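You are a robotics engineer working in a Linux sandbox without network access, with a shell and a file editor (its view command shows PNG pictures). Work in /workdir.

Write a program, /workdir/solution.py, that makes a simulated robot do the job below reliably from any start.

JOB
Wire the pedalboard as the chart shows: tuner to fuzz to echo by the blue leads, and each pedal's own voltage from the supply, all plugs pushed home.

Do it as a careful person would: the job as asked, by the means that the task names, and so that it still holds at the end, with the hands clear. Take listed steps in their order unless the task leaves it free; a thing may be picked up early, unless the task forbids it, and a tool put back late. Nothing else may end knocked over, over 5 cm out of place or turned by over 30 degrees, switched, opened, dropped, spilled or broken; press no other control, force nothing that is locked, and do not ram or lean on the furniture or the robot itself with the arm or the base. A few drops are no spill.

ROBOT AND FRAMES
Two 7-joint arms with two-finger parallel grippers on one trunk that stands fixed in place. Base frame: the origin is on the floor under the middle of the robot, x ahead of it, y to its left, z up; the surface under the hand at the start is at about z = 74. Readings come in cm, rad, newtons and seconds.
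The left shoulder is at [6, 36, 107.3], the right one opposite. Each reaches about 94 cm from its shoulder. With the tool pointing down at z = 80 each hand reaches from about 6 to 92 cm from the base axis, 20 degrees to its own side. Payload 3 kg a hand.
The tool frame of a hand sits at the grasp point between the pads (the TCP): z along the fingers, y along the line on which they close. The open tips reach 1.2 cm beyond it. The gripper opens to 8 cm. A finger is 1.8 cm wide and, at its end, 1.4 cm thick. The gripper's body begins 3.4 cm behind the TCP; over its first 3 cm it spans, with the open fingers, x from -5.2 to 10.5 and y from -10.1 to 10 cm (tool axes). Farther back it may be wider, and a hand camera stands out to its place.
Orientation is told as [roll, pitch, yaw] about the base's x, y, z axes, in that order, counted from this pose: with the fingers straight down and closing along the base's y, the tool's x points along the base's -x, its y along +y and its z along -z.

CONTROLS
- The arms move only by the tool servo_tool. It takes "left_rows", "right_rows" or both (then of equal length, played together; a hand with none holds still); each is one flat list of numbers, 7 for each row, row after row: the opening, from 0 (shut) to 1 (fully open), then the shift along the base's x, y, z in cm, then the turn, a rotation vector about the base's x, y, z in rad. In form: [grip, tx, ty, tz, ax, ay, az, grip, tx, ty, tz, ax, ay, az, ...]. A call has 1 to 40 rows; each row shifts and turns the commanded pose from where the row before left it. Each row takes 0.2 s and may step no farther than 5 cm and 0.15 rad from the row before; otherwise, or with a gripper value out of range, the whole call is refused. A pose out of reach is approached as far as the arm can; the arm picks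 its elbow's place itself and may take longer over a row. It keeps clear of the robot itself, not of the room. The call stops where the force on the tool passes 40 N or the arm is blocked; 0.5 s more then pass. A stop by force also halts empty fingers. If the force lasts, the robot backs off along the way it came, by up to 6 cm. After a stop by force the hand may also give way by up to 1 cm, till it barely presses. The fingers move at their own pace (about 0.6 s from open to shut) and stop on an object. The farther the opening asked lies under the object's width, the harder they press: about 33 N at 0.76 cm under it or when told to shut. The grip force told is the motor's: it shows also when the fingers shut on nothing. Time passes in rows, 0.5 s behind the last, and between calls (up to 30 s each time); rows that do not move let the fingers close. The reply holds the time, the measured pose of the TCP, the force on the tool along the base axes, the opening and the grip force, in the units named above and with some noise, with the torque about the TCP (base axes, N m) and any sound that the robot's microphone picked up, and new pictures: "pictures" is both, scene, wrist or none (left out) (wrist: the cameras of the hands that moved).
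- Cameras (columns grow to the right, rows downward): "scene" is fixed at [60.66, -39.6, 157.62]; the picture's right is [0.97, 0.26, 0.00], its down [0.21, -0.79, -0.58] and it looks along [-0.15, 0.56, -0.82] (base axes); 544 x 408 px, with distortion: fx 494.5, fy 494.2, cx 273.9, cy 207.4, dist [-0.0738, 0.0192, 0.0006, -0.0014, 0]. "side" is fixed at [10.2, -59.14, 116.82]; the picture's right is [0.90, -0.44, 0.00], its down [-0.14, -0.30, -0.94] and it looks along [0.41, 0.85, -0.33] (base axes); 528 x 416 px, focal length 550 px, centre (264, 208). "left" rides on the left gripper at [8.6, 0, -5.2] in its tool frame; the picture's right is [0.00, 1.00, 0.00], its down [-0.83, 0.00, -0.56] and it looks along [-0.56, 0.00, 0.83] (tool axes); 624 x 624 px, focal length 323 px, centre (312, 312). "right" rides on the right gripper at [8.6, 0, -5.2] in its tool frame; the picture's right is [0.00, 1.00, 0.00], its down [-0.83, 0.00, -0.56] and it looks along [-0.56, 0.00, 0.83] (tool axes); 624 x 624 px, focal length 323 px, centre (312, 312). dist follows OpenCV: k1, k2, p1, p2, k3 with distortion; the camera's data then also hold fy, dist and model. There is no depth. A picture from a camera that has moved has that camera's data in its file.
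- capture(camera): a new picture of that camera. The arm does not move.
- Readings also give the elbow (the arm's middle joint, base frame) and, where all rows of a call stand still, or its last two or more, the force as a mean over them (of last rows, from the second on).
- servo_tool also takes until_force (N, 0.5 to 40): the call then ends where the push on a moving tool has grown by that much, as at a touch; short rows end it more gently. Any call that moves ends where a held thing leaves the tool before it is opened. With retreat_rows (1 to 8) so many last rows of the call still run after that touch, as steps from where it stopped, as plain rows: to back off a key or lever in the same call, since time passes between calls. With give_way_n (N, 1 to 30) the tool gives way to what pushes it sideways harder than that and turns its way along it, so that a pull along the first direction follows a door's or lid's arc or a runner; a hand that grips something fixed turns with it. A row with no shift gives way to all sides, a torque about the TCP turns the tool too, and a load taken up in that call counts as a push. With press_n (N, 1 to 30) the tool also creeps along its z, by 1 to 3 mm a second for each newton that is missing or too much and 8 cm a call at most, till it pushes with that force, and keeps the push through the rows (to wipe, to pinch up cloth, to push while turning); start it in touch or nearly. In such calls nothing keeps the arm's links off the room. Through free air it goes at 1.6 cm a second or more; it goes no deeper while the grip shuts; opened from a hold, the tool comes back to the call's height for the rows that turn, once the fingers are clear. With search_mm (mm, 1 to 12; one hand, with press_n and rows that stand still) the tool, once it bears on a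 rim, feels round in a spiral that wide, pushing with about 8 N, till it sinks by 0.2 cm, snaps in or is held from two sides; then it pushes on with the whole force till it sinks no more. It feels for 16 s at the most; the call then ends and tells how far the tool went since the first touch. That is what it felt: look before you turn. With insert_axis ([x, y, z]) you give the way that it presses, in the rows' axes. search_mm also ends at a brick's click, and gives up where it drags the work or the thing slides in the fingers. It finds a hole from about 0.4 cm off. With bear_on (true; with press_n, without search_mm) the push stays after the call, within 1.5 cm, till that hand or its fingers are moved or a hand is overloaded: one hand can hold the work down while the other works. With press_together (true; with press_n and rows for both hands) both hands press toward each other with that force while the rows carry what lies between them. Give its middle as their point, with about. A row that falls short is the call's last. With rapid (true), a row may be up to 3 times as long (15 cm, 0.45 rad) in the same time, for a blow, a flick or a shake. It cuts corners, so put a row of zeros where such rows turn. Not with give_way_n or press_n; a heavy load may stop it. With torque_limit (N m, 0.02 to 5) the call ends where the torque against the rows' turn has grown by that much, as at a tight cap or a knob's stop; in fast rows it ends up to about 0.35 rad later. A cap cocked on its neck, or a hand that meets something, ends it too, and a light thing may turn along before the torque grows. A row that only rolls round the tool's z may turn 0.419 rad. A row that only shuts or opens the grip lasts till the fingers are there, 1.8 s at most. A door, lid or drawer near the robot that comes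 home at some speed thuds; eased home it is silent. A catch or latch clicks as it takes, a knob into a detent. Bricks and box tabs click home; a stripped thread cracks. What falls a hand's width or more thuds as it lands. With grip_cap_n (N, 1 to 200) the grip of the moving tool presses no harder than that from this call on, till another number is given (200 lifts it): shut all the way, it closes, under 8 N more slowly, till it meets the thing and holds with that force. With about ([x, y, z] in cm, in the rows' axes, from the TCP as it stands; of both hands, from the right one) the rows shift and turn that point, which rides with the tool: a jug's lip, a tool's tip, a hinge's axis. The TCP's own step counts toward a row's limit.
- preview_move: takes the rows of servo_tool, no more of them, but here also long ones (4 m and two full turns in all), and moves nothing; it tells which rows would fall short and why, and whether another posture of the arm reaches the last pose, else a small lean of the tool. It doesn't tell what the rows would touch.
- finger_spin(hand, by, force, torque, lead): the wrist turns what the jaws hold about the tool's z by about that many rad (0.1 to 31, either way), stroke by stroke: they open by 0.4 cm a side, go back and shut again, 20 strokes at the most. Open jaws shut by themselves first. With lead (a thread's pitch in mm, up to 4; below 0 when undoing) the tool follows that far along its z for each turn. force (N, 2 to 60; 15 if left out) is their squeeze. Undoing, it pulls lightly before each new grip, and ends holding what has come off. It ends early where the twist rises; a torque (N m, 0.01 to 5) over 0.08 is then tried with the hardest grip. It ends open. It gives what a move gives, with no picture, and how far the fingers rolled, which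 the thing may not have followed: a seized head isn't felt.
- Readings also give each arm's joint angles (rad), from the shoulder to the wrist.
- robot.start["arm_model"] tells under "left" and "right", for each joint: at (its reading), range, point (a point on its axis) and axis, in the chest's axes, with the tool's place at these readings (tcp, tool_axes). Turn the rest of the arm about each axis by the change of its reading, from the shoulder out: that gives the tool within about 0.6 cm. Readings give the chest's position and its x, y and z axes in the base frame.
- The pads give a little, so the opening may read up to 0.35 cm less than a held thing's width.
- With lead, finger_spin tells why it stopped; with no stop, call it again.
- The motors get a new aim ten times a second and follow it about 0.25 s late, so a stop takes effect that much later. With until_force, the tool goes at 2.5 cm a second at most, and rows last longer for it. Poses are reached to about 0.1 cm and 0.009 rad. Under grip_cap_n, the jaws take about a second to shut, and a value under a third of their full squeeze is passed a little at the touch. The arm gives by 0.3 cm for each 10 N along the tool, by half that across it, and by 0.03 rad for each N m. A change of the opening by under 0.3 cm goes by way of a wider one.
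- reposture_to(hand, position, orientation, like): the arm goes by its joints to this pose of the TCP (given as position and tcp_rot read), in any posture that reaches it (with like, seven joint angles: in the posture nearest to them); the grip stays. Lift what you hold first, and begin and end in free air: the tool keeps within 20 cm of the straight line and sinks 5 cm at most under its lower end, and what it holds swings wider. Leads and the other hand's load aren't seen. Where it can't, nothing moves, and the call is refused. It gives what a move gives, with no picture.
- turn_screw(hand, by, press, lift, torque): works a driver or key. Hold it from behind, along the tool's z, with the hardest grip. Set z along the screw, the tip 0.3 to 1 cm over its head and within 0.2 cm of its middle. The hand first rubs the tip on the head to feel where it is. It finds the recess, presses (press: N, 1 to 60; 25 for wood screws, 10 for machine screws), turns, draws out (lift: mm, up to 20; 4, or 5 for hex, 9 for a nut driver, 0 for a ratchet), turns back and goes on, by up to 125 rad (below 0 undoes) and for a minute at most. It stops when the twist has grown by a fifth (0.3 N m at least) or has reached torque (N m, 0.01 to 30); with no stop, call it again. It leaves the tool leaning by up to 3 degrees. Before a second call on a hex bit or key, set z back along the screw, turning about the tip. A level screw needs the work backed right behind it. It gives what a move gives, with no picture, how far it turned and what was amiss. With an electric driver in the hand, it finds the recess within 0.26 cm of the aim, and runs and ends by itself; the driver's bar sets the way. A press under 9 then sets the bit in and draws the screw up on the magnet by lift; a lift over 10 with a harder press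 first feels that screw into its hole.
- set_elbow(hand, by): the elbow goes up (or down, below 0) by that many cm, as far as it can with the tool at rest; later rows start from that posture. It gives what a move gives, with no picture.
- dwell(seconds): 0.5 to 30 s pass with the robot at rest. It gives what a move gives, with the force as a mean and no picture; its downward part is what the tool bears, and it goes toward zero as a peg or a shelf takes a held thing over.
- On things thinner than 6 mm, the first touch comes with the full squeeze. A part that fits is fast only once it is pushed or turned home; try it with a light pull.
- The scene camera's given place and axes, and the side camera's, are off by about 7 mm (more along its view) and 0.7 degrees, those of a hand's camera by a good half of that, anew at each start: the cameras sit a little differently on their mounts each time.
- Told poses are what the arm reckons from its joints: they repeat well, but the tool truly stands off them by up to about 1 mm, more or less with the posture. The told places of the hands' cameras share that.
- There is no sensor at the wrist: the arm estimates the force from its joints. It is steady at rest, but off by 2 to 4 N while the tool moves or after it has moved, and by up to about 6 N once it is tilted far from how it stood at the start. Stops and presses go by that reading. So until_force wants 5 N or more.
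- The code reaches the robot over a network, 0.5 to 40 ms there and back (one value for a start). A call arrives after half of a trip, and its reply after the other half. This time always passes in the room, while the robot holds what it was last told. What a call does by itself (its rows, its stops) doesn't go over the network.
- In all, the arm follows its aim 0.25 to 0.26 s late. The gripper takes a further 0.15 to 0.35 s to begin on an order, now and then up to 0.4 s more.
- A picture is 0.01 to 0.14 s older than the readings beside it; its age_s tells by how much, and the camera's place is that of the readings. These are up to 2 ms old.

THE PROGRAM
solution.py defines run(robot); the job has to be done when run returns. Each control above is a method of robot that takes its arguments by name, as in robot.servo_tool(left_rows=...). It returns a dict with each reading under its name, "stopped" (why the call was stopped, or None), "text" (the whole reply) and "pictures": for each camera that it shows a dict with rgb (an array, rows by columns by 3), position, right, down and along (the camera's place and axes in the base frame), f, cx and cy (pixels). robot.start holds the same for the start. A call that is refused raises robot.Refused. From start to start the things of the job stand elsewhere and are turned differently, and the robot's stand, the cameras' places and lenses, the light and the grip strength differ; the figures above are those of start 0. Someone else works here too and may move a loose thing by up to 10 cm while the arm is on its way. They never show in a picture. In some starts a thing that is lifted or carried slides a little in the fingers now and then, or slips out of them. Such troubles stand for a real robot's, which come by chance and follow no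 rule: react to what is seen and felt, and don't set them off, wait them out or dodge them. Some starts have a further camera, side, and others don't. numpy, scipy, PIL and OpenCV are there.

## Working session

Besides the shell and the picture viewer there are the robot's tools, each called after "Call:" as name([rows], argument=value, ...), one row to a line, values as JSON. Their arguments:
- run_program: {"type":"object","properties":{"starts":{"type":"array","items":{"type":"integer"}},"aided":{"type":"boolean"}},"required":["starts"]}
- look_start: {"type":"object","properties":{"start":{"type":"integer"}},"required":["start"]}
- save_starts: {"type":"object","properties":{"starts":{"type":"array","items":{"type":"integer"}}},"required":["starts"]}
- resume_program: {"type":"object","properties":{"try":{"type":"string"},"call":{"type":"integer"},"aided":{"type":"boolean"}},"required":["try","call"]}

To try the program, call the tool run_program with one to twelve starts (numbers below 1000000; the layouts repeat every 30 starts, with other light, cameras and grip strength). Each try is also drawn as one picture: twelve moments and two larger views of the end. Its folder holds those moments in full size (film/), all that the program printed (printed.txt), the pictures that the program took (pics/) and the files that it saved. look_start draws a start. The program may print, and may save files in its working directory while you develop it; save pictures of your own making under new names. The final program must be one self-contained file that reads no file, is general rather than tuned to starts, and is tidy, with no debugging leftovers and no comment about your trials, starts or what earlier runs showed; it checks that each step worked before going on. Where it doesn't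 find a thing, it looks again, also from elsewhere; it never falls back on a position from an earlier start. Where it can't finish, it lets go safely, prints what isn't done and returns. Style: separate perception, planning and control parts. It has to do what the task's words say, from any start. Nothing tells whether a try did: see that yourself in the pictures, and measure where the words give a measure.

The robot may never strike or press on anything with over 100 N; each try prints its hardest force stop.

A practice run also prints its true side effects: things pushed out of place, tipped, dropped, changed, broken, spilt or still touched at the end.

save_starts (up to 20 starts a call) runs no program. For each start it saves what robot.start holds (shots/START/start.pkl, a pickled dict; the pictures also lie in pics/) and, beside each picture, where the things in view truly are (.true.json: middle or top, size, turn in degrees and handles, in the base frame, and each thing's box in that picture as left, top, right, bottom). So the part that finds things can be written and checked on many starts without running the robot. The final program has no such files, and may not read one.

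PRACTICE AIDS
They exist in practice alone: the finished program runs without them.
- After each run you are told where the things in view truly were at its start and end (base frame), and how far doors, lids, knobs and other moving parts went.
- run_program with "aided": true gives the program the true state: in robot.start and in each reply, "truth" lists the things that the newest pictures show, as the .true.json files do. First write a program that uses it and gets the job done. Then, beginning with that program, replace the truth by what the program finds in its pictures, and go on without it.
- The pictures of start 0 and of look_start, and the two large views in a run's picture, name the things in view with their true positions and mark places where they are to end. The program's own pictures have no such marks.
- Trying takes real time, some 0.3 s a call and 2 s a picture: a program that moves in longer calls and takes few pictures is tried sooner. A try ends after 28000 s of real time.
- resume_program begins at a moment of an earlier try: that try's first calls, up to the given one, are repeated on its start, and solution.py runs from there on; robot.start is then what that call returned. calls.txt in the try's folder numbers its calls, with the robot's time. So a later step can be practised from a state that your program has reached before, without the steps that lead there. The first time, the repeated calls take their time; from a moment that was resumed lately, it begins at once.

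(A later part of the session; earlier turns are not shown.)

```bash
cd /workdir && cat src/a_facts.py src/b_board.py
```

```text
"""Wire the pedalboard: two blue patch leads and two black power leads.

Lengths are in cm and angles in rad, in the robot's base frame unless said otherwise.
"""
from dataclasses import dataclass, replace
from functools import cached_property
from itertools import product

import cv2
import numpy as np
from scipy.optimize import least_squares
from scipy.spatial import cKDTree
from scipy.spatial.transform import Rotation

# ======================================================================================
# What is known beforehand: the chart and the sizes of the things and of the hand
# ======================================================================================

TABLE = 74.0
UP = np.array([0.0, 0.0, 1.0])


@dataclass(frozen=True)
class Kind:
    """A type of lead. Places along the plug count from its middle toward its tip."""
    name: str
    boot: float           # where the cord enters the boot
    body: tuple           # rear and front end of the body
    tip: float
    radius: float         # of the body
    shaft_radius: float
    cord_radius: float
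    hold: float           # where the fingers take the body
    seated: float         # how far its middle stays outside the socket
    push: float           # the force that surely sends it home
    rests: float          # how far from the board it comes to lie once the other plug is in


PATCH = Kind("blue", -3.75, (-2.8, 0.7), 3.7, 0.7, 0.32, 0.275, -1.25, 0.55, 19.0, 12.0)
POWER = Kind("black", -2.28, (-1.27, 1.3), 2.2, 0.525, 0.275, 0.19, -0.45, 1.2, 15.0, 8.0)
CORD_LENGTH = 33.0


@dataclass(frozen=True)
class Socket:
    name: str
    kind: Kind
    side: float           # to the left of the board's middle


SOCKETS = {socket.name: socket for socket in (
    Socket("tuner in", PATCH, 19.2), Socket("tuner out", PATCH, 15.6),
    Socket("fuzz in", PATCH, 10.4), Socket("fuzz 9 V", POWER, 6.8), Socket("fuzz out", PATCH, 3.2),
    Socket("supply 18 V", POWER, -2.4), Socket("supply 9 V", POWER, -6.4),
    Socket("echo in", PATCH, -12.0), Socket("echo 18 V", POWER, -15.6), Socket("echo out", PATCH, -19.2))}

# Each wire of the chart: its left and its right socket.
CHART = [(SOCKETS[left], SOCKETS[right]) for left, right in (
    ("fuzz out", "echo in"), ("fuzz 9 V", "supply 9 V"),
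    ("supply 18 V", "echo 18 V"), ("tuner out", "fuzz in"))]

SOCKET_HEIGHT = TABLE + 3.95
PEDAL_BOTTOM, PEDAL_TOP, KNOB_TOP = TABLE + 2.5, TABLE + 6.5, TABLE + 8.2
PEDAL_HALF_WIDTH, PEDAL_DEPTH = 5.4, 10.7
FUZZ_SIDE, ECHO_SIDE = 6.8, -15.6
BOARD_HALF_WIDTH, BOARD_DEPTH = 22.2, 13.0

FINGER_REACH = 1.27       # beyond the TCP
FINGER_WIDTH, FINGER_THICKNESS = 1.8, 1.43
FULL_OPENING = 8.0


def heading(angle):
    return np.array([np.cos(angle), np.sin(angle), 0.0])


def wrap(angle):
    return (angle + np.pi) % (2 * np.pi) - np.pi


@dataclass(frozen=True, eq=False)
class Pose:
    """A pose of the TCP: fingers down, facing `yaw`, their tips leaning forward by `tilt`."""
    position: np.ndarray
    yaw: float
    tilt: float = 0.0

    @cached_property
    def axes(self):
        return Rotation.from_euler("yz", [-self.tilt, self.yaw]).as_matrix() * [-1, 1, -1]

    def shifted(self, shift):
        return replace(self, position=self.position + shift)

    def at_height(self, z):
        return self.shifted((z - self.position[2]) * UP)

    def toward(self, other, share):
        return Pose(self.position + share * (other.position - self.position),
                    self.yaw + share * (other.yaw - self.yaw),
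                    self.tilt + share * (other.tilt - self.tilt))


@dataclass(frozen=True, eq=False)
class Board:
    """The pedalboard: the middle of its row of sockets, and the way that plugs go in."""
    origin: np.ndarray
    yaw: float

    def point(self, side, out, z):
        """The place `side` to the left of the middle and `out` in front of the sockets."""
        side, out, z = (part[..., None] for part in np.broadcast_arrays(side, out, z))
        return (self.origin * [1, 1, 0] + side * heading(self.yaw + np.pi / 2)
                - out * heading(self.yaw) + z * UP)

    def local(self, points):
        """The side and out of these places."""
        offset = points - self.origin
        return offset @ heading(self.yaw + np.pi / 2), -offset @ heading(self.yaw)

    def mouth(self, socket):
        return self.point(socket.side, 0.0, self.origin[2])

    def moved(self, change):
        return Board(self.origin + change[:3], self.yaw + change[3])


class Trouble(Exception):
    """A step did not work; the message tells which."""
# ======================================================================================
# Perception: cameras and the board
# ======================================================================================

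class View:
    """A picture and the place of its camera, corrected by how the camera sits on its mount."""

    def __init__(self, picture, mount=(0,) * 6, opening=None):
        self.picture, self.opening = picture, opening
        self.rgb = picture["rgb"]
        told = Rotation.from_matrix(np.array([picture[axis] for axis in ("right", "down", "along")]).T)
        self.position = np.array(picture["position"]) + told.apply(mount[:3])
        self.axes = (told * Rotation.from_rotvec(mount[3:])).as_matrix()
        self.focal = np.array([picture["f"], picture.get("fy", picture["f"])])
        self.centre = np.array([picture["cx"], picture["cy"]]) - 0.5
        self.distortion = np.array(picture.get("dist", [0.0] * 5))

    def with_mount(self, mount):
        return View(self.picture, mount, self.opening)

    def project(self, points):
        """The pixels of these places; far outside the picture for what lies behind the camera."""
        seen = (points - self.position) @ self.axes
        flat = np.clip(seen[..., :2] / np.maximum(seen[..., 2:], 1e-3), -1.5, 1.5)
        radial = (flat ** 2).sum(-1, keepdims=True)
        k1, k2 = self.distortion[:2]
        return flat * (1 + k1 * radial + k2 * radial ** 2) * self.focal + self.centre

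    def on_level(self, pixels, z):
        """Where the rays of these pixels meet the height z."""
        lens = np.array([[self.focal[0], 0, self.centre[0]], [0, self.focal[1], self.centre[1]], [0, 0, 1]])
        flat = cv2.undistortPoints(np.float64(pixels).reshape(-1, 1, 2), lens, self.distortion)[:, 0]
        rays = np.c_[flat, np.ones(len(flat))] @ self.axes.T
        return self.position + rays * (z - self.position[2]) / np.minimum(rays[:, 2:], -1e-3)

    def cast(self, points, z):
        """The places at the height z that these places hide."""
        rays = points - self.position
        return self.position + rays * (z - self.position[2]) / rays[..., 2:]

    def sample(self, image, points):
        return cv2.remap(image, np.float32(self.project(points)), None, cv2.INTER_LINEAR)

    def shows(self, points):
        """Whether these places lie in the picture and are not hidden by the camera's own hand."""
        column, row = np.moveaxis(self.project(points), -1, 0)
        height, width = self.rgb.shape[:2]
        inside = (column > 1) & (column < width - 2) & (row > 1) & (row < height - 2)
        if self.opening is None:
            return inside
        across, down = (column - self.centre[0]) / self.focal[0], (row - self.centre[1]) / self.focal[1]
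        between_fingers = (abs(across) < self.opening / 23 - 0.015) & (down < 0.79)
        return inside & ((down < 0.26) | between_fingers)


def pedal_colours(view):
    """Masks of the fuzz's red and of the echo's green."""
    red, green, blue = np.moveaxis(cv2.GaussianBlur(np.float32(view.rgb), (0, 0), 1) + 4, -1, 0)
    return ((red > 2.3 * green) & (red > 2 * blue) & (blue > 0.5 * green),
            (green > 1.5 * red) & (green > blue))


def search_board(views):
    """The board's rough pose, from a red and a green square at their distance; or None."""
    cell = 0.5
    xs, ys = np.arange(15, 120, cell), np.arange(-60, 75, cell)
    level = np.stack(np.broadcast_arrays(xs[:, None], ys, PEDAL_TOP), -1)
    red, green = np.sum([[view.sample(np.float32(mask), level) for mask in pedal_colours(view)]
                         for view in views], 0)
    offsets = np.arange(-56, 57) * cell
    offsets = np.stack(np.broadcast_arrays(offsets[:, None], offsets, 0.0), -1)
    best_score, best = 0.25, None
    for yaw in np.radians(np.arange(-45, 46, 3)):
        side, out = Board(np.zeros(3), yaw).local(offsets)
        score = 1.0
        for colour, middle in ((red, FUZZ_SIDE), (green, ECHO_SIDE)):
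            outside = outside_pedal(side - middle, out)
            square = np.float32(1.5 * (outside < 0) - 0.5 * (outside < 3))
            match = cv2.filter2D(colour, -1, square, borderType=cv2.BORDER_CONSTANT)
            score = score * np.sqrt(np.maximum(match, 0) / (outside < 0).sum())
        i, j = np.unravel_index(score.argmax(), score.shape)
        if score[i, j] > best_score:
            best_score, best = score[i, j], Board(np.array([xs[i], ys[j], SOCKET_HEIGHT]), yaw)
    return best and fit_pedals(views, best)


def outside_pedal(side, out):
    return np.maximum(abs(side) - PEDAL_HALF_WIDTH, abs(out + PEDAL_DEPTH / 2) - PEDAL_DEPTH / 2)


def fit_pedals(views, board):
    """Move the board till the rays of the red and green pixels pass through their pedals."""
    bundles = []
    for view in views:
        for mask, middle in zip(pedal_colours(view), (FUZZ_SIDE, ECHO_SIDE)):
            pixels = np.argwhere(mask)[::3, ::-1]
            if len(pixels):
                rays = np.array([view.on_level(pixels, z) for z in np.linspace(PEDAL_BOTTOM, PEDAL_TOP, 7)])
                side, out = board.local(rays)
                bundles.append((rays[:, outside_pedal(side - middle, out).min(0) < 3.0], middle))

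    def misses(change):
        moved = board.moved([*change[:2], 0, change[2] / 15])
        places = [(moved.local(rays), middle) for rays, middle in bundles]
        return np.concatenate([np.maximum(outside_pedal(side - middle, out).min(0) + 0.3, 0)
                               for (side, out), middle in places])

    change = least_squares(misses, np.zeros(3), loss="soft_l1", f_scale=0.5, max_nfev=30).x
    return board.moved([*change[:2], 0, change[2] / 15])


def spot_socket(view, board, socket, reach):
    """The pixel of an empty socket's mouth, within `reach` of where it should be; or None."""
    scale, half = 25, 15
    steps = np.arange(-half - int(reach * scale), half + int(reach * scale) + 1) / scale
    patch = board.point(socket.side + steps, 0.0, board.origin[2] + steps[:, None])
    sight = view.position - board.mouth(socket)
    facing = -sight @ heading(board.yaw) / np.linalg.norm(sight)
    if facing < 0.35 or not view.shows(patch[half:-half, half:-half]).all():
        return None
    rho = np.hypot(*np.mgrid[-half:half + 1, -half:half + 1]) / scale
    pixel = np.linalg.norm(sight) / view.focal[0]
    shape = np.float32(rho > 0.36 if socket.kind is PATCH else abs(rho - 0.36) < 0.05)
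    shape = cv2.GaussianBlur(shape, (0, 0), 0.6 * pixel * scale, sigmaY=0.6 * pixel * scale / facing)
    match = cv2.matchTemplate(view.sample(np.float32(view.rgb.min(-1)), patch), shape,
                              cv2.TM_CCOEFF_NORMED)
    _, quality, _, (j, i) = cv2.minMaxLoc(match)
    if quality < 0.55 or min(i, j) == 0 or max(i, j) == len(match) - 1:
        return None
    side = steps[half + j] + peak_offset(match[i, j - 1:j + 2]) / scale
    rise = steps[half + i] + peak_offset(match[i - 1:i + 2, j]) / scale
    return view.project(board.point(socket.side + side, 0.0, board.origin[2] + rise))


def peak_offset(three):
    return 0.5 * (three[0] - three[2]) / min(three[0] - 2 * three[1] + three[2], -1e-9)


def fit_sockets(views, board, sockets, mount, board_doubt, mount_doubt, reach):
    """Fit the board's pose and the camera's mount to the sockets that the views show.

    Returns both, and the sockets that agree with the fit.
    """
    doubt = np.r_[board_doubt, mount_doubt]
    change, agreeing = np.zeros(10), []
    for window in (reach, 0.4):
        sightings = [(k, socket, spot_socket(view.with_mount(mount + change[4:]), board.moved(change), socket, window))
                     for k, view in enumerate(views) for socket in sockets]
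        sightings = [sighting for sighting in sightings if sighting[2] is not None]
        if not sightings:
            return board, mount, []

        def errors(scaled):
            moved = board.moved(scaled * doubt)
            mounted = [view.with_mount(mount + (scaled * doubt)[4:]) for view in views]
            return np.concatenate([mounted[k].project(moved.mouth(socket)) - pixel
                                   for k, socket, pixel in sightings] + [0.7 * scaled])

        fit = least_squares(errors, np.zeros(10), loss="soft_l1", f_scale=1.0)
        change = fit.x * doubt
        off = np.hypot(*fit.fun[:-10].reshape(-1, 2).T)
        agreeing = [socket for (_, socket, _), error in zip(sightings, off) if error < 3.0]
    return board.moved(change), mount + change[4:], agreeing
```

```bash
cd /workdir && cat src/c_table.py src/d_outline.py
```

```text
# ======================================================================================
# Perception: the table and the leads on it
# ======================================================================================

@dataclass(frozen=True, eq=False)
class Grid:
    """Cells over the table: rows along x, columns along y."""
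    corner: np.ndarray
    shape: tuple
    per_cm: float

    @classmethod
    def around(cls, points, margin, per_cm):
        low, high = points.min(0)[:2] - margin, points.max(0)[:2] + margin
        return cls(low, tuple(np.int32((high - low) * per_cm)), per_cm)

    def places(self, z):
        flat = np.moveaxis(np.indices(self.shape), 0, -1) / self.per_cm + self.corner
        return np.dstack([flat, np.full(self.shape, z)])

    def at(self, layer, points, outside=0):
        """The layer's values at these places."""
        row, column = (np.int32((points[..., k] - self.corner[k]) * self.per_cm + 0.5) for k in (0, 1))
        inside = (row >= 0) & (row < self.shape[0]) & (column >= 0) & (column < self.shape[1])
        return np.where(inside, layer[row * inside, column * inside], outside)

    def disc(self, radius):
        size = 2 * int(round(radius * self.per_cm)) + 1
        return cv2.getStructuringElement(cv2.MORPH_ELLIPSE, (size, size))

    def distance_to(self, mask):
        return cv2.distanceTransform(np.uint8(~mask), cv2.DIST_L2, 5) / self.per_cm


def tint(rgb):
    """Blue and green over red, as logarithms: alike in light and in shade."""
    logs = np.log(np.float32(rgb) + 4)
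    return logs[..., [2, 1]] - logs[..., :1]


class Ground:
    """What one view shows at the level of the table, as layers from 0 to 1 on a grid."""
    LEVEL = TABLE + 0.6

    def __init__(self, view, board, grid):
        self.view, self.grid, self.places = view, grid, grid.places(self.LEVEL)
        side, out = board.local(self.places)
        self.seen = view.shows(self.places) & ((out > 0.8) | (abs(side) > BOARD_HALF_WIDTH + 0.8))
        rgb = view.sample(view.rgb, self.places)
        middle = self.seen & (abs(side) < 30) & (out > 3) & (out < 17)
        wood = np.median(rgb[middle if middle.any() else self.seen], 0)
        rgb[~self.seen] = wood
        backdrop = cv2.medianBlur(rgb, 2 * int(2.2 * grid.per_cm) + 1)
        off_colour = (tint(backdrop) - tint(wood)) / [0.2, 0.08]
        self.wooden = (self.seen & (np.hypot(off_colour[..., 0], off_colour[..., 1]) < 1)
                       & (backdrop[..., 0] > 0.42 * wood[0]))

        rgb = cv2.GaussianBlur(np.float32(rgb), (0, 0), 0.7)
        level = np.float32(backdrop[..., 1]) + 4
        self.blue = np.clip((rgb[..., 2] - rgb[..., 0]) / level / 0.4, 0, 1)
        self.black = np.clip((0.8 - rgb.max(-1) / (backdrop.max(-1) + 1.0)) / 0.45, 0, 1) * (1 - self.blue)
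        self.grey = np.clip((tint(rgb) - tint(backdrop))[..., 0] / 0.22, 0, 1) * (1 - self.blue)
        self.solid = np.maximum.reduce([self.blue, self.grey, np.clip(2 * self.black - 0.8, 0, 1)])

    def cord(self, kind):
        return self.blue if kind is PATCH else self.black


class Room:
    """The table's front and left edge, and the other things that stand on it."""

    def __init__(self, views, board):
        self.grid = Grid.around(board.point([-48, 48, -48, 48], [-14, -14, 40, 40], 0), 0, 4)
        grounds = [Ground(view, board, self.grid) for view in views]
        seen, wooden = (np.any([getattr(ground, name) for ground in grounds], 0) for name in ("seen", "wooden"))
        places = self.grid.places(TABLE)
        x, y = places[:, 0, 0], places[0, :, 1]
        side, out = board.local(places)
        share = np.where(seen, wooden - 0.5, 0.0)
        self.front = x[np.cumsum((share * (abs(side) < 20) * (out > 2)).sum(1)).argmin()]
        self.left = y[np.cumsum((share * (side > 0) * (out > 2))[x > self.front].sum(0)).argmax()]
        other = ~wooden & (self.to_edge(places) > 1.0) & (abs(side) > BOARD_HALF_WIDTH + np.where(out > 3, -3, 3))
        other &= seen | (side < 0)
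        other = cv2.morphologyEx(np.uint8(other), cv2.MORPH_OPEN, self.grid.disc(1.5))
        self.tall = cv2.morphologyEx(other, cv2.MORPH_CLOSE, self.grid.disc(4.0)) > 0
        self.tall_distance = self.grid.distance_to(self.tall)

    def to_edge(self, points):
        return np.minimum(points[..., 0] - self.front, self.left - points[..., 1])

    def to_tall(self, points):
        return self.grid.at(self.tall_distance, points)


@dataclass(frozen=True, eq=False)
class Plug:
    """A plug that lies level."""
    kind: Kind
    middle: np.ndarray
    yaw: float
    quality: float = 1.0

    def point(self, along):
        return self.middle + np.asarray(along)[..., None] * heading(self.yaw)

    def gap(self, points):
        """How far these places lie outside the plug, as seen from above."""
        kind, offset = self.kind, points - self.middle
        along, across = offset @ heading(self.yaw), abs(offset @ heading(self.yaw + np.pi / 2))
        return np.minimum(np.maximum.reduce([across - kind.radius, kind.body[0] - along, along - kind.body[1]]),
                          np.maximum.reduce([across - kind.shaft_radius, kind.boot - along, along - kind.tip]))

    def overlaps(self, other):
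        return self.gap(other.middle) < 0.3

    def same_as(self, other, within=1.5):
        return (self.kind is other.kind and np.linalg.norm((self.middle - other.middle)[:2]) < within
                and abs(wrap(self.yaw - other.yaw)) < 0.5)


def strip(start, end, offsets):
    return np.array(list(product(np.arange(start, end + 0.01, 0.2), offsets)))


# How a plug looks from above: a layer, its weight, and the places (along, across) to average it over.
LOOKS = {
    PATCH: [("blue", 0.2, strip(-4.9, -3.7, [0])), ("blue", 0.3, strip(-3.35, -2.95, [-0.3, 0, 0.3])),
            ("grey", 0.3, strip(-2.4, 0.4, [-0.55, 0, 0.55])), ("grey", 0.2, strip(1.0, 3.4, [-0.15, 0.15])),
            ("blue", -0.3, strip(-2.5, -1.7, [-0.3, 0.3])), ("solid", -0.3, strip(-2.4, 0.4, [-1.05, 1.05])),
            ("solid", -0.3, strip(1.3, 3.5, [-0.7, 0.7]))],
    POWER: [("black", 0.2, strip(-3.6, -1.4, [0])), ("black", 0.45, strip(-1.1, 1.1, [-0.38, 0, 0.38])),
            ("grey", 0.25, strip(-1.1, 1.1, [-0.4, 0.4])), ("grey", 0.1, strip(1.5, 1.9, [0])),
            ("black", -0.3, strip(-1.1, 1.1, [-0.9, 0.9])), ("black", -0.3, strip(-3.5, -2.3, [-0.55, 0.55])),
            ("black", -0.45, strip(1.8, 3.2, [-0.3, 0, 0.3]))],
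}
LIKELY_PLUG, CLEAR_PLUG = 0.58, 0.72
MOST_FLAWS = 12.0


def plug_quality(ground, kind, middles, yaws):
    """How well plugs at these middles (n, 2) and yaws (n) match the picture."""
    ahead = np.stack([np.cos(yaws), np.sin(yaws)], -1)[:, None]
    left = ahead[..., ::-1] * [-1, 1]
    return sum(weight * ground.grid.at(getattr(ground, layer), middles[:, None] + places[:, :1] * ahead
                                       + places[:, 1:] * left).mean(-1)
               for layer, weight, places in LOOKS[kind])


def refine_plug(ground, kind, middle, yaw):
    near = np.r_[middle[:2], yaw] + list(product(*[np.arange(-0.3, 0.31, 0.1)] * 2, np.arange(-0.1, 0.11, 0.025)))
    quality = plug_quality(ground, kind, near[:, :2], near[:, 2])
    x, y, yaw = near[quality > quality.max() - 0.02].mean(0)
    return Plug(kind, np.array([x, y, TABLE + kind.radius]), wrap(yaw), quality.max())


def find_plugs(ground, room, kind, least):
    """What looks like a plug of this kind on the table, the clearest first; both ways round where in doubt."""
    anchor = -3.15 if kind is PATCH else 0.0
    thick = cv2.blur(ground.cord(kind), (7, 7)) > 0.72
    seeds = ground.places[::2, ::2, :2][thick[::2, ::2]]
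    seeds = seeds[(room.to_edge(seeds) > -1.0) & (room.to_tall(seeds) > 0.5)]
    yaws = np.tile(np.radians(np.arange(0, 360, 10)), len(seeds))
    anchors = np.repeat(seeds, 36, 0)
    middles = anchors - anchor * np.c_[np.cos(yaws), np.sin(yaws)]
    quality = plug_quality(ground, kind, middles, yaws)
    found = []
    while len(quality) and quality.max() > least - 0.12:
        best = quality.argmax()
        found.append(refine_plug(ground, kind, middles[best], yaws[best]))
        quality[(found[-1].gap(np.c_[anchors, 0 * yaws]) < 0.3) | (np.hypot(*(anchors - anchors[best]).T) < 0.3)] = -1
    found.sort(key=lambda plug: -plug.quality)
    plugs = []
    for k, plug in enumerate(found[:8]):
        if plug.quality > least and not any(better.overlaps(plug) for better in found[:k]):
            flipped = refine_plug(ground, kind, plug.middle, plug.yaw + np.pi)
            plugs += [plug, flipped] if kind is POWER and flipped.quality > plug.quality - 0.16 else [plug]
    return plugs


def follow_cord(ground, plug, ends):
    """Follow the cord from a plug, to each of the plugs `ends`.

    Returns for each of them, and last for an open end, the best way's flaws and its places.
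    """
    step, turns, width = 0.6, np.linspace(-0.39, 0.39, 13), 250
    along_cord = cv2.GaussianBlur(ground.cord(plug.kind), (0, 0), 0.08 * ground.grid.per_cm)
    support = np.maximum.reduce([np.minimum(1.15 * along_cord, 1), 0.65 * ground.blue, 0.45 * ~ground.seen])
    ways = plug.point([[plug.kind.boot]])[..., :2]
    angles, bends, flaws = np.array([plug.yaw + np.pi]), np.zeros(1), np.zeros(1)
    found = [(np.inf, None)] * (len(ends) + 1)
    for length in np.arange(step, CORD_LENGTH + 5, step):
        parent, turn = np.repeat(np.arange(len(ways)), len(turns)), np.tile(turns, len(ways))
        angles = angles[parent] + turn
        heads = ways[parent, -1] + step * np.c_[np.cos(angles), np.sin(angles)]
        flaws = (flaws[parent] + step * (1 - ground.grid.at(support, heads, 0.45))
                 + 2.0 * (turn - bends[parent]) ** 2 + 0.7 * turn ** 2)
        order = flaws.argsort()
        cells = np.int64(np.c_[heads[order] / 0.2, angles[order] / 0.15]) @ [1 << 32, 1 << 16, 1]
        keep = order[np.sort(np.unique(cells, return_index=True)[1])[:width]]
        ways = np.concatenate([ways[parent[keep]], heads[keep, None]], 1)
        angles, bends, flaws = angles[keep], turn[keep], flaws[keep]
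        if length < CORD_LENGTH:
            found[-1] = (flaws[0], ways[0])
        for k, end in enumerate(ends):
            total = (flaws + 2 * np.hypot(*(ways[:, -1] - end.point(end.kind.boot)[:2]).T)
                     + 4 * (1 - np.cos(angles - end.yaw)) + max(abs(length - CORD_LENGTH) - 2, 0))
            found[k] = min(found[k], (total.min(), ways[total.argmin()]), key=lambda way: way[0])
    return found


@dataclass(frozen=True, eq=False)
class Lead:
    """A lead as seen: its loose plugs, and its cord from the first of them on."""
    plugs: tuple
    cord: np.ndarray

    @property
    def kind(self):
        return self.plugs[0].kind

    @property
    def middle(self):
        """The place between its loose plugs."""
        return np.mean([plug.middle for plug in self.plugs], 0)

    def bend(self, plug):
        """1 if the cord bends round to the left of this plug, else -1."""
        steps = np.diff(self.cord, axis=0)
        turning = wrap(np.diff(np.arctan2(steps[:, 1], steps[:, 0]))).sum()
        return 1 if (turning < 0) == (plug is self.plugs[0]) else -1

    @cached_property
    def spine(self):
        plugs = [plug.point(np.linspace(self.kind.boot, self.kind.tip, 9))[:, :2] for plug in self.plugs]
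        return cKDTree(np.concatenate([self.cord, *plugs]))

    def distance_to(self, points):
        return self.spine.query(points[..., :2])[0]


def seated_plug(board, socket):
    """A plug that is home in this socket."""
    return Plug(socket.kind, board.point(socket.side, socket.kind.seated, board.origin[2]), board.yaw)


def find_loose_leads(ground, plugs):
    """Pair plugs of one kind by their cords. A clear plug without a partner stands for a lead too."""
    ways = {plug: follow_cord(ground, plug, plugs) for plug in plugs}
    links = sorted(((ways[first][k], first, second) for first in plugs for k, second in enumerate(plugs)
                    if not first.overlaps(second)),
                   key=lambda link: link[0][0] - 10 * (link[1].quality + link[2].quality))
    leads, left = [], list(plugs)
    for (flaws, cord), first, second in links:
        if flaws < MOST_FLAWS and first in left and second in left:
            leads.append(Lead((first, second), cord))
            left = [plug for plug in left if not (first.overlaps(plug) or second.overlaps(plug))]
    return leads + [Lead((plug,), ways[plug][-1][1]) for plug in left if plug.quality > CLEAR_PLUG]


def find_other_end(ground, plugs, seated, strangers):
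    """The lead that hangs on the plug `seated`, or None if its loose plug is not among `plugs`.

    `strangers` are the plugs of the other loose lead of this kind as last seen; None if there is no such lead.
    """
    kind = seated.kind
    boot = ground.view.cast(seated.point(kind.boot), ground.LEVEL)
    anchor = replace(seated, middle=boot - kind.boot * heading(seated.yaw))
    ways = {plug: follow_cord(ground, plug, plugs + [anchor]) for plug in plugs}

    def doubt(own):
        rest = [ways[first][k][0] for first in plugs for k, second in enumerate(plugs)
                if not first.overlaps(second) and not (own and (own.overlaps(first) or own.overlaps(second)))]
        other_lead = 0.0 if strangers is None else min(rest + [MOST_FLAWS])
        if own is None:
            return other_lead + MOST_FLAWS + (3.0 if strangers is None else -3.0)
        nearest = min([np.linalg.norm(own.middle - plug.middle) for plug in strangers or []], default=np.inf)
        return (other_lead + min(ways[own][-2][0], MOST_FLAWS) + np.interp(nearest, [1.0, 4.0], [8.0, 0.0])
                + 25 * max(CLEAR_PLUG - own.quality, 0) - own.quality - 5.0 * (other_lead < MOST_FLAWS / 2 and strangers is not None))

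    plug = min([*plugs, None], key=doubt)
    return plug and Lead((plug,), ways[plug][-2][1])


def lies_under(ground, lead, other):
    """Whether the cord of `lead` passes under `other`, a lead of the other colour."""
    blue, black = (lead, other) if lead.kind is PATCH else (other, lead)
    cord = np.concatenate(np.linspace(blue.cord[:-1], blue.cord[1:], 5))
    crossing = cord[black.distance_to(cord) < 0.45]
    return len(crossing) > 0 and (np.percentile(ground.grid.at(ground.blue, crossing), 25) > 0.5) == (lead is black)
# ======================================================================================
# Perception: a plug's exact place, from its outline
# ======================================================================================

def outline_of(*curves):
    """Short strokes along curves on a plug, each given by its two ends and its count of strokes.

    A place on a plug is (along, radius, round); round is 0 toward the eye and 1 or -1 at the sides.
    """
    strokes = [np.array(start) + np.outer([share - 0.01, share + 0.01], np.subtract(end, start))
               for start, end, count in curves for share in (np.arange(count) + 0.5) / count]
    return np.concatenate([strokes, np.multiply(strokes, [1, 1, -1])])


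def flank(rear, rear_radius, front, front_radius, count):
    return (rear, rear_radius, 1), (front, front_radius, 1), count


def rim(along, radius, count, start=0.0, end=0.9):
    return (along, radius, start), (along, radius, end), count


OUTLINES = {
    PATCH: outline_of(flank(-3.75, 0.335, -2.8, 0.545, 6), flank(-2.7, 0.7, 0.6, 0.7, 9),
                      flank(1.9, 0.32, 3.5, 0.32, 5), rim(-3.75, 0.335, 2), rim(-2.8, 0.545, 5),
                      rim(-2.72, 0.7, 3), rim(0.63, 0.7, 5, start=0.2), rim(3.55, 0.32, 4)),
    POWER: outline_of(flank(-2.28, 0.278, -1.27, 0.375, 6), flank(-1.2, 0.525, 1.2, 0.525, 9),
                      rim(-1.22, 0.525, 4, start=1.05, end=1.5), rim(-1.22, 0.525, 2),
                      rim(-2.28, 0.278, 2, start=1.05, end=1.5), rim(1.25, 0.525, 6), rim(2.08, 0.265, 3)),
}


def edge_map(rgb):
    """For each pixel the squares and the product of its slopes, scaled by the strongest edge nearby."""
    smooth = cv2.GaussianBlur(np.sqrt(np.float32(rgb) + 2), (0, 0), 0.9)
    across, down = (cv2.Sobel(smooth, -1, *order, scale=1 / 8) for order in ((1, 0), (0, 1)))
    tensor = np.dstack([(across * across).sum(-1), (across * down).sum(-1), (down * down).sum(-1)])
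    return tensor / (cv2.dilate(tensor[..., 0] + tensor[..., 2], np.ones((5, 5))) + 0.04)[..., None]


def outline_match(view, edges, kind, middles, axes):
    """How well the edges run along the outlines of plugs with these middles and axes."""
    toward = view.position - middles
    toward -= (toward * axes).sum(-1, keepdims=True) * axes
    distance = np.linalg.norm(toward, axis=-1)[:, None, None]
    frames = np.stack([axes, toward / distance[:, 0], np.cross(axes, toward) / distance[:, 0]], 1)
    along, radius, round_ = np.moveaxis(OUTLINES[kind], -1, 0)
    angle = round_ * np.arccos(np.minimum(radius / distance, 1))
    local = np.stack(np.broadcast_arrays(along, radius * np.cos(angle), radius * np.sin(angle)), -1)
    pixels = view.project(middles[:, None, None] + local @ frames[:, None])
    x, y = np.moveaxis(pixels[:, :, 1] - pixels[:, :, 0], -1, 0)
    xx, xy, yy = np.moveaxis(cv2.remap(edges, np.float32(pixels[:, :, 0]), None, cv2.INTER_LINEAR), -1, 0)
    crossing = (xx * y * y - 2 * xy * x * y + yy * x * x) / (x * x + y * y + 1e-12)
    return (1.4 * crossing - 0.4 * (xx + yy)).mean(-1)


def fit_outline(view, kind, middle, axis, shifts, turns):
    """Fit a plug that may be off by about each of these shifts and of these changes of its axis.

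    Returns its middle, its axis and how well its outline shows.
    """
    moves = np.array([[*shift, 0, 0, 0] for shift in shifts] + [[0, 0, 0, *turn] for turn in turns])
    edges, random = edge_map(view.rgb), np.random.default_rng(0)
    tries = 1.3 * random.normal(size=(min(2500, 12 ** len(moves)), len(moves)))
    for blur in (3.0, 2.2, 1.6, 1.2, 0.8, 0.5, 0.5):
        middles, axes = np.split(np.r_[middle, axis] + tries @ moves, 2, axis=1)
        axes = axes / np.linalg.norm(axes, axis=1, keepdims=True)
        match = outline_match(view, cv2.GaussianBlur(edges, (0, 0), blur), kind, middles, axes)
        order = np.argsort(0.006 * (tries ** 2).sum(1) - match * np.hypot(1, blur))
        elite = tries[order[:max(6, len(tries) // 25)]]
        count = min(len(tries), 800)
        first, second, third = random.integers(len(elite), size=(3, count))
        tries = np.r_[elite, elite[first] + 0.45 * (elite[second] - elite[third])
                      + 0.01 * blur * random.normal(size=(count, len(moves)))][:max(count, len(elite) + 1)]
    return middles[order[0]], axes[order[0]], match[order[0]]


@dataclass(frozen=True, eq=False)
class Hold:
    """How a plug sits in the hand: its middle in the tool's axes, and the hand's tilt that levels it."""
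    kind: Kind
    middle: np.ndarray
    tilt: float

    @classmethod
    def of(cls, plug, pose):
        """What comes of shutting the fingers on this plug at this pose."""
        ahead = (plug.middle - pose.position) @ heading(plug.yaw)
        offset = ahead * heading(pose.yaw) + (plug.middle - pose.position) * UP
        return cls(plug.kind, offset @ pose.axes, pose.tilt)

    def pose_for(self, plug):
        """The hand's pose that brings the held plug to the place of `plug`."""
        pose = Pose(plug.middle, plug.yaw, self.tilt)
        return pose.shifted(-pose.axes @ self.middle)


def measure_hold(view, pose, expected):
    """How the plug sits in the hand at `pose`, and how well it shows."""
    ahead, left, up = Rotation.from_euler("yz", [expected.tilt - pose.tilt, pose.yaw]).as_matrix().T
    middle, axis, match = fit_outline(view, expected.kind, pose.position + pose.axes @ expected.middle, ahead,
                                      [0.45 * ahead, 0.25 * up, 0.07 * left], [0.1 * up])
    return Hold(expected.kind, (middle - pose.position) @ pose.axes, pose.tilt - np.arcsin(axis[2])), match


def measure_seat(view, seated):
    """How far the plug in a socket stands out beyond `seated`, and how well it shows."""
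    ahead = heading(seated.yaw)
    middle, _, match = fit_outline(view, seated.kind, seated.middle, ahead,
                                   [0.4 * seated.kind.tip * ahead, 0.06 * np.cross(UP, ahead)], [])
    return (seated.middle - middle) @ ahead, match
```

```bash
cd /workdir && cat src/e_kinematics.py src/f_plan.py src/g_arm.py
```

```text
# ======================================================================================
# Planning: the arm's posture
# ======================================================================================

def glide(start, end, step, turn, eased=False):
    """Poses from `start` to `end`, at most `step` and `turn` apart."""
    count = max(np.linalg.norm(end.position - start.position) / step,
                np.hypot(end.yaw - start.yaw, end.tilt - start.tilt) / turn)
    count = max(1, int(np.ceil(count * (1.5 if eased else 1))))
    shares = np.arange(1, count + 1) / count
    return [start.toward(end, share) for share in (shares ** 2 * (3 - 2 * shares) if eased else shares)]


class Kinematics:
    """Foresees an arm's postures, to keep its joints in range and its elbow within the shoulder's width."""
    ELBOW_OUT = 2.0
    LONGEST = 70.5        # from shoulder to wrist

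    def __init__(self, model, chest, chest_axes):
        frame = np.array(chest_axes).T
        self.rest, self.limits = np.array(model["at"]), np.array(model["range"])
        self.axes = np.array(model["axis"]) @ frame.T
        self.axes /= np.linalg.norm(self.axes, axis=1, keepdims=True)
        self.points = np.array(model["point"]) @ frame.T + chest
        self.tcp = frame @ model["tcp"] + chest
        self.tool = frame @ np.array(model["tool_axes"]).T
        self.shoulder = self.points[1] * [1, 1, 0] + chest[2] * UP
        self.wrist = (self.points[4] - self.tcp) @ self.tool
        self.outward = np.sign(self.shoulder[1])

    def forward(self, joints):
        """The TCP, the tool's axes, the Jacobian and a point on each joint's axis."""
        rotation, shift, axes, points = np.eye(3), np.zeros(3), [], []
        turns = Rotation.from_rotvec(self.axes * (joints - self.rest)[:, None]).as_matrix()
        for axis, point, turn in zip(self.axes, self.points, turns):
            axes.append(rotation @ axis)
            points.append(rotation @ point + shift)
            shift, rotation = shift + rotation @ (point - turn @ point), rotation @ turn
        tcp, axes, points = rotation @ self.tcp + shift, np.array(axes), np.array(points)
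        return tcp, rotation @ self.tool, np.r_[np.cross(axes, tcp - points).T, axes.T], points

    def settle(self, joints, pose):
        """The nearest joint angles for a nearby pose."""
        target = pose.axes
        for _ in range(2):
            tcp, axes, jacobian, _ = self.forward(joints)
            error = np.r_[pose.position - tcp, Rotation.from_matrix(target @ axes.T).as_rotvec()]
            joints = joints + np.linalg.lstsq(jacobian, error, rcond=None)[0]
        return joints

    def too_far(self, pose):
        """Whether the wrist, which stands off the tool's axis, is out of reach whichever way it stands."""
        shoulder = (self.shoulder - pose.position) @ pose.axes
        return np.hypot(np.hypot(*shoulder[:2]) - np.hypot(*self.wrist[:2]), shoulder[2] - self.wrist[2]) > self.LONGEST

    def follows(self, joints, start, poses):
        """Whether the arm gets through these poses from this posture."""
        for end in poses:
            for pose in glide(start, end, 8.0, 0.4):
                joints = self.settle(joints, pose)
                tcp, _, _, points = self.forward(joints)
                if ((joints < self.limits[:, 0] + 0.04).any() or (joints > self.limits[:, 1] - 0.04).any()
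                        or np.linalg.norm(tcp - pose.position) > 0.3
                        or np.linalg.norm(points[4] - self.shoulder) > self.LONGEST
                        or (points[3, 1] - self.shoulder[1]) * self.outward > self.ELBOW_OUT):
                    return False
            start = end
        return True

    def swung(self, joints, pose, sense):
        """The posture with the elbow a little farther in (sense 1) or out (-1)."""
        idle = 0.25 * np.linalg.svd(self.forward(joints)[2])[2][-1]
        return min((self.settle(joints + way * idle, pose) for way in (1, -1)),
                   key=lambda option: sense * self.outward * self.forward(option)[3][3, 1])

    def posture_for(self, joints, start, poses):
        """The posture at `start`, as near the present one as may be, that gets through the poses."""
        if any(self.too_far(pose) for pose in poses):
            return None
        if self.follows(joints, start, poses):
            return joints
        options = {1: joints, -1: joints}
        for _, sense in product(range(6), (1, -1)):
            options[sense] = self.swung(options[sense], start, sense)
            if self.follows(options[sense], start, poses):
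                return options[sense]
        return None
# ======================================================================================
# Planning: grasps, and the ways to the sockets
# ======================================================================================

FREE_HEIGHT = TABLE + 13.0     # of the TCP: the hand passes over everything on the table
CARRY_HEIGHT = TABLE + 9.0
HANG_HEIGHT = TABLE + 38.0     # of the TCP: a lead hangs clear of the table
HANG_BEHIND = 8.0              # its lower plug then hangs so far behind the TCP
LANDS_BESIDE = 5.0             # and comes to lie so far to the side that the cord bends to
FAIR_GRASP = 3.0               # the highest cost of a grasp that is worth trying
TALL_TOP = TABLE + 11.0
WALL_ROOM = 6.5                # the hand may reach so far past the table's left edge


def box_points(xs, ys, z):
    return np.array(list(product(xs, ys, [z])))


HAND_UNDERSIDE = np.concatenate([
    box_points([-2.1, 0.0, 2.1], np.linspace(-10.1, 10.1, 15), -3.45),
    box_points([-5.2, -3.7], [-1.6, 1.6], -4.5),
    box_points([4.0, 6.5, 8.5, 10.5], [-2.6, 0.0, 2.6], -3.3)])


def finger_points(inner, outer):
    """Places on the ends of both fingers, in the tool's axes, between these distances from the TCP."""
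    across = np.linspace(inner, outer, 7)
    return box_points(np.linspace(-0.5, 0.5, 7) * FINGER_WIDTH, np.r_[-across, across], FINGER_REACH)


@dataclass(frozen=True, eq=False)
class Scene:
    """What is known of the table at one moment."""
    board: Board
    room: Room
    ground: Ground
    plugs: list
    filled: frozenset

    def clearance(self, pose, opening):
        """How far the hand stays from the board, the plugs in it, the wall and other things."""
        fingers = finger_points(opening / 2, opening / 2 + FINGER_THICKNESS)
        points = pose.position + np.r_[HAND_UNDERSIDE, fingers] @ pose.axes.T
        side, out = self.board.local(points)
        boxes = [(0.0, 21.3, 0.2, PEDAL_TOP), (0.0, 21.0, -2.2, KNOB_TOP), (0.0, BOARD_HALF_WIDTH, 0.7, PEDAL_BOTTOM)]
        boxes += [(socket.side, socket.kind.radius, socket.kind.seated - socket.kind.boot,
                   SOCKET_HEIGHT + socket.kind.radius - 0.3) for socket in self.filled]
        gaps = [np.maximum.reduce([abs(side - middle) - half, out - front, -BOARD_DEPTH - out, points[:, 2] - top])
                for middle, half, front, top in boxes]
        gaps += [np.maximum(self.room.to_tall(points) - 0.3, points[:, 2] - TALL_TOP),
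                 self.room.left + WALL_ROOM - points[:, 1]]
        return np.min(gaps)

    def under_loops(self, points):
        """Whether these places lie where the cords of plugged leads stand off the table."""
        side, out = self.board.local(points)
        loops = [(side < left.side + 2.5) & (side > right.side - 2.5) for left, right in CHART
                 if self.filled.intersection((left, right))]
        return np.any(loops, 0) & (out < 16.0)

    def clutter(self, points, height=0.0):
        """How surely something lies at these places, or passes at this height over them."""
        seen = self.ground.view.cast(points * [1, 1, 0] + (self.ground.LEVEL + height) * UP, self.ground.LEVEL)
        return self.ground.grid.at(self.ground.solid, seen)

    def foreign(self, lead, points):
        """How surely something other than this lead lies at these places."""
        return self.clutter(points) * (lead.distance_to(points) > 1.1)


@dataclass(frozen=True, eq=False)
class Grasp:
    pose: Pose
    opening: float
    width: float          # of what the fingers shut on
    cost: float


def grasps_at(scene, place, direction, radius, own=None):
    """Ways to take a round thing that runs along `direction`. Fingers at a slant turn it as they shut."""
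    neighbours = [plug for plug in scene.plugs if not (own and own.overlaps(plug))
                  and plug.gap(place) < 6.0 and plug.quality > LIKELY_PLUG + 0.05]
    slimness = np.interp(radius, [0.5, 0.7], [1.0, 0.45])
    grasps = []
    for slant, tilt in product(np.radians(np.arange(-50, 51, 10)), (0.0, 0.14, 0.26)):
        height = TABLE + 0.08 + FINGER_REACH * np.cos(tilt) + FINGER_WIDTH / 2 * np.sin(tilt)
        centred = Pose(place, wrap(direction + slant), tilt).at_height(height)
        centred = centred.shifted(-(height - TABLE - radius) * np.tan(tilt) * heading(centred.yaw))
        tight = FINGER_WIDTH * np.tan(abs(slant)) + 2 * radius / np.cos(slant)
        clearance = scene.clearance(centred, tight + 1.3)
        if clearance < 0.35 or abs(centred.yaw) > 2.9:
            continue
        options = []
        for left, right in ((0.65, 0.65), (0.3, 0.3), (0.1, 0.65), (0.65, 0.1)):
            pose, opening = centred.shifted((left - right) / 2 * centred.axes[:, 1]), tight + left + right
            under, between = (pose.position + finger_points(*span) @ pose.axes.T for span in (
                (opening / 2, opening / 2 + FINGER_THICKNESS), (0.0, opening / 2)))
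            between = between[abs((between - place) @ heading(direction + np.pi / 2)) > radius + 0.25]
            raised = np.maximum(scene.clutter(under, 1.5), scene.clutter(under, 3.0)) * scene.under_loops(under)
            gap = min([plug.gap(np.r_[under, between]).min() for plug in neighbours], default=1.0)
            cost = (1.3 * slant ** 2 + 2.5 * tilt + 0.6 * max(1.2 - clearance, 0) + 1.2 * (0.65 - min(left, right))
                    + slimness * (7.0 * scene.clutter(under).mean() + 5.0 * scene.clutter(between).mean())
                    + 3.0 * raised.mean() + np.interp(gap, [-0.3, 0.1, 0.4], [4.0, 0.7, 0.0]))
            options.append(Grasp(pose, opening, 2 * radius, cost))
        grasps.append(min(options, key=lambda grasp: grasp.cost))
    return grasps


def plug_grasps(scene, plug):
    """Ways to take a plug by its body with its tip ahead, the best first."""
    kind = plug.kind
    shifts = (0.0, -0.6, 0.35) if kind is PATCH else (0.0, -0.3)
    return sorted((replace(grasp, cost=grasp.cost + 0.5 * abs(shift) + max(shift, 0)) for shift in shifts
                   for grasp in grasps_at(scene, plug.point(kind.hold + shift), plug.yaw, kind.radius, plug)),
                  key=lambda grasp: grasp.cost)


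def socket_grasp(plug, tilt):
    """The way to take a plug that sticks in a socket."""
    kind = plug.kind
    pose = Pose(plug.point(kind.hold) + (FINGER_REACH - kind.radius) * UP, plug.yaw, tilt)
    return Grasp(pose, 2 * kind.radius + 0.9, 2 * kind.radius, 3.0 * tilt)


def ready_pose(board, socket, tilt):
    """In front of a socket, where the hand's camera sees both it and the held plug."""
    return Pose(board.point(socket.side, 12.5, TABLE + 6.3), board.yaw, tilt)


def landing_pose(board, side, tilt):
    """Where the hand ends when it has let a hanging lead down."""
    return Pose(board.point(side, 11.0, TABLE + 7.0), board.yaw, tilt)


def way_in(board, socket, hold):
    """The hand's poses: above the place before the socket, lined up before it, and home."""
    home = hold.pose_for(seated_plug(board, socket))
    lined_up = home.shifted(-(socket.kind.tip - socket.kind.seated + 0.7) * heading(board.yaw))
    return lined_up.shifted(2.0 * UP), lined_up, home


@dataclass(frozen=True, eq=False)
class Step:
    """Take `plug` of `lead` to `socket`. With `landing`, the lead is hung and let down at that side first."""
    lead: Lead
    plug: Plug
    socket: Socket
    landing: float = None

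    def route(self, board, start):
        if self.landing is None:
            return start.at_height(FREE_HEIGHT), ready_pose(board, self.socket, start.tilt).at_height(FREE_HEIGHT)
        raised = start.at_height(CARRY_HEIGHT)

        def hanging(side, out, yaw):
            return Pose(board.point(side, out, HANG_HEIGHT) + HANG_BEHIND * heading(yaw), yaw, start.tilt)

        lifted = hanging(np.clip(board.local(start.position)[0], -8.0, 8.0), 14.5, start.yaw)
        return (raised, raised.toward(lifted, 0.75).at_height(TABLE + 22.0), lifted,
                hanging(self.landing, 16.0, board.yaw), landing_pose(board, self.landing, start.tilt))

    def poses(self, board, pose):
        """Every pose on the way, from above the grasp at `pose` on."""
        return (pose.at_height(FREE_HEIGHT), pose, *self.route(board, pose), ready_pose(board, self.socket, pose.tilt),
                way_in(board, self.socket, Hold.of(self.plug, pose))[-1])


@dataclass(frozen=True, eq=False)
class Haul:
    """Draw a lead over the table."""
    shift: np.ndarray

    def poses(self, board, pose):
        return pose.at_height(FREE_HEIGHT), pose, pose.shifted(self.shift)


def spot_cost(scene, lead, plug, spread):
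    """How hard it would be to take a plug of this lead if it lay within `spread` of `plug`."""
    steps = np.arange(-2.2 - spread, 2.21 + spread, 0.25)
    places = plug.middle + box_points(steps, steps, 0.0)
    side, out = scene.board.local(plug.middle)
    cords = sum(np.clip(2.2 - abs(side - socket.side) / 2, 0, 1) for socket in scene.filled) * (out < 13.0)
    hand = Pose(plug.middle, plug.yaw).at_height(TABLE + FINGER_REACH)
    slant = next((abs(slant) for slant in (0.0, -0.5, 0.5)
                  if scene.clearance(replace(hand, yaw=plug.yaw + slant), 2.5) > 0.5), 2.0)
    return ((6 if plug.kind is PATCH else 12) * scene.foreign(lead, places).mean() + 1.2 * cords + slant
            + 0.8 * scene.under_loops(places).mean() + max(4.0 + spread - scene.room.to_edge(plug.middle), 0))


def landings(scene, lead, bend, socket, mate):
    """Where to let a hanging lead down, so that its lower plug can be taken later: (cost, side), best first.

    The lead stays untwisted if that plug comes to lie on the side that the cord bends to, and toward its own socket.
    """
    board, room, kind = scene.board, scene.room, lead.kind
    options = []
    for offset in np.r_[-20:-6:1.5, 20:6:-1.5]:
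        rest, side = socket.side + offset, socket.side + offset - LANDS_BESIDE * bend
        plug = Plug(kind, board.point(rest, kind.rests, TABLE), board.yaw + 0.055 * offset)
        track = board.point(rest, [8.0, 12.0, 16.0], TABLE)
        space = min(room.to_edge(track).min() - 2.5, room.to_tall(track).min() - 3.0,
                    2 * scene.clearance(landing_pose(board, side, 0.0), 2.0))
        cost = (spot_cost(scene, lead, plug, 1.3) + max(3 - space, 0)
                + 0.25 * max(11 - abs(offset), 0) + 0.1 * max(abs(offset) - 16, 0)
                + 2.5 * (offset * bend < 0) + 1.8 * (offset * (mate.side - socket.side) < 0))
        options.append((cost, side))
    return sorted(options)


def pairing_cost(scene, leads, lead, wire):
    """The cost of using this lead for this wire next. What lies on top or would be buried goes first."""
    cost = (0.0, 1.0, 1.8, 4.5)[CHART.index(wire)] + 3 * (1 - lead.plugs[0].quality)
    wired = replace(scene, filled=frozenset(wire))
    twin = next(twin for twin in CHART if twin is not wire and twin[0].kind is lead.kind)
    for other in leads:
        if other is lead:
            continue
        cost += 0.7 * sum(wired.under_loops(plug.middle) for plug in other.plugs)
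        if other.kind is lead.kind:
            apart = scene.board.local(lead.middle)[0] - scene.board.local(other.middle)[0]
            cost += np.clip(0.3 * apart * np.sign(twin[0].side - wire[0].side) - 1.5, 0.0, 4.0)
        else:
            cost += 8.0 * lies_under(scene.ground, lead, other) - 0.7 * lies_under(scene.ground, other, lead)
    return cost


def first_steps(scene, leads, wires):
    """Ways to begin a wire, or to bring a lead where it can be taken: (cost, grasp, step or haul)."""
    for lead in leads:
        costs = {wire: pairing_cost(scene, leads, lead, wire) for wire in wires if wire[0].kind is lead.kind}
        grasps = {plug: [grasp for grasp in plug_grasps(scene, plug)[:30] if grasp.cost < FAIR_GRASP]
                  for plug in lead.plugs}
        for plug, wire in product(lead.plugs, costs):
            for socket, mate in (wire, wire[::-1]):
                for cost, side in landings(scene, lead, lead.bend(plug), socket, mate)[:3]:
                    step = Step(lead, plug, socket, side)
                    yield from ((costs[wire] + cost, grasp, step) for grasp in grasps[plug])
        if not any(grasps.values()):
            yield from hauls(scene, lead, min(costs.values()) + 1.5)


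def hauls(scene, lead, cost):
    """Ways to take a lead anywhere and draw one of its plugs into the open: (cost, grasp, haul)."""
    kind = lead.kind
    grasps = [grasp for plug in lead.plugs for turn in (0.0, np.pi)
              for grasp in grasps_at(scene, plug.point(np.mean(kind.body)), plug.yaw + turn, kind.radius, plug)]
    for before, place, after in zip(lead.cord[2::4], lead.cord[3::4], lead.cord[4::4]):
        if scene.ground.grid.at(scene.ground.cord(kind), place) > 0.6 and scene.room.to_edge(place) > 1.5:
            direction = np.arctan2(*(after - before)[::-1])
            grasps += [replace(grasp, cost=grasp.cost + 0.5) for turn in (0.0, np.pi)
                       for grasp in grasps_at(scene, np.r_[place, TABLE], direction + turn, kind.cord_radius)]
    shifts = [length * heading(scene.board.yaw + k * np.pi / 4) for length in (5.0, 9.0) for k in range(8)]
    goals = [(spot_cost(scene, lead, replace(plug, middle=plug.middle + shift), 1.0), plug, shift)
             for plug in lead.plugs for shift in shifts
             if min(scene.room.to_edge(end.middle + shift) for end in lead.plugs) > 3.0]
    fingers = box_points(*[np.arange(-1.5, 1.6, 0.5)] * 2, 0.0)
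    for grasp in sorted(grasps, key=lambda grasp: grasp.cost)[:60]:
        for goal_cost, plug, shift in sorted(goals, key=lambda goal: goal[0])[:12]:
            reach, way = grasp.pose.position - plug.middle, np.linspace(0.2, 1, 5)[:, None] * shift
            if np.linalg.norm(reach) > 7.0 and reach @ shift < 0.6 * np.linalg.norm(reach) * np.linalg.norm(shift):
                continue
            if all(scene.clearance(grasp.pose.shifted(part + 0.6 * UP), grasp.opening) > 0.35 for part in way[::2]):
                swept = grasp.pose.position + way[:, None] + fingers
                yield (cost + goal_cost + 4.0 * scene.foreign(lead, swept).mean() + 0.05 * np.linalg.norm(reach),
                       grasp, Haul(shift))
# ======================================================================================
# Control: one arm
# ======================================================================================

class Arm:
    """Moves one hand. Both arms share `readings`, the robot's newest reply."""
    ROW_TIME, MOST_ROWS = 0.2, 40

    def __init__(self, robot, side, readings):
        self.robot, self.side, self.readings = robot, side, readings
        self.kinematics = Kinematics(readings["arm_model"][side], np.array(readings["chest position"]),
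                                     readings["chest axes"])
        self.asked_opening = FULL_OPENING
        self.mount, self.calibrated = np.zeros(6), False

    def read(self, name):
        return np.array(self.readings[f"{self.side}_{name}"], float)

    @property
    def pose(self):
        _, pitch, yaw = self.read("tcp_rot")
        return Pose(self.read("position"), yaw, -pitch)

    @property
    def opening(self):
        return float(self.read("opening"))

    def look(self):
        picture = self.robot.capture(camera=self.side)["pictures"][self.side]
        return View(picture, self.mount, self.opening)

    def send(self, steps, **options):
        """Run rows of shift and turn; returns why they were stopped, or None."""
        rows = [float(value) for step in steps for value in (self.asked_opening / FULL_OPENING, *step)]
        self.readings.update(self.robot.servo_tool(**{f"{self.side}_rows": rows}, **options))
        return self.readings["stopped"]

    def try_move(self, *poses, speed=22.0, turn_rate=0.7, eased=False, **options):
        """Go through these poses; returns why the arm was stopped, or None."""
        start, steps = self.pose, []
        position = start.position
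        axes = Rotation.from_euler("xyz", self.read("tcp_rot")).as_matrix() * [-1, 1, -1]
        for end in poses:
            for pose in glide(start, end, speed * self.ROW_TIME, turn_rate * self.ROW_TIME, eased):
                steps.append([*(pose.position - position), *Rotation.from_matrix(pose.axes @ axes.T).as_rotvec()])
                position, axes = pose.position, pose.axes
            start = end
        for first in range(0, len(steps), self.MOST_ROWS):
            if self.send(steps[first:first + self.MOST_ROWS], **options):
                break
        return self.readings["stopped"]

    def move(self, *poses, **options):
        stopped = self.try_move(*poses, **options)
        if stopped or np.linalg.norm(self.pose.position - poses[-1].position) > 1.0:
            raise Trouble(f"the {self.side} hand did not get there: {stopped or 'out of reach'}")

    def set_opening(self, opening):
        self.asked_opening = opening
        self.send([[0.0] * 6])

    def posture_for(self, poses):
        return self.kinematics.posture_for(self.read("joint angles"), self.pose, poses)

    def reaches(self, *poses):
        return self.posture_for(poses) is not None

    def prepare(self, *poses):
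        """In free air, swing the elbow to where it suits all of these poses."""
        joints = self.posture_for(poses)
        if joints is None:
            raise Trouble(f"the {self.side} arm has no posture for this move")
        if abs(joints - self.read("joint angles")).max() > 0.01:
            self.readings.update(self.robot.reposture_to(
                hand=self.side, position=self.read("position").tolist(),
                orientation=self.read("tcp_rot").tolist(), like=joints.tolist()))

    def travel(self, pose):
        self.prepare(pose)
        self.move(pose)

    def park(self):
        """Go up and aside, out of the other arm's way."""
        self.asked_opening = FULL_OPENING
        self.travel(Pose(np.array([42.0, 32.0 * self.kinematics.outward, TABLE + 37.0]), 0.0))
```

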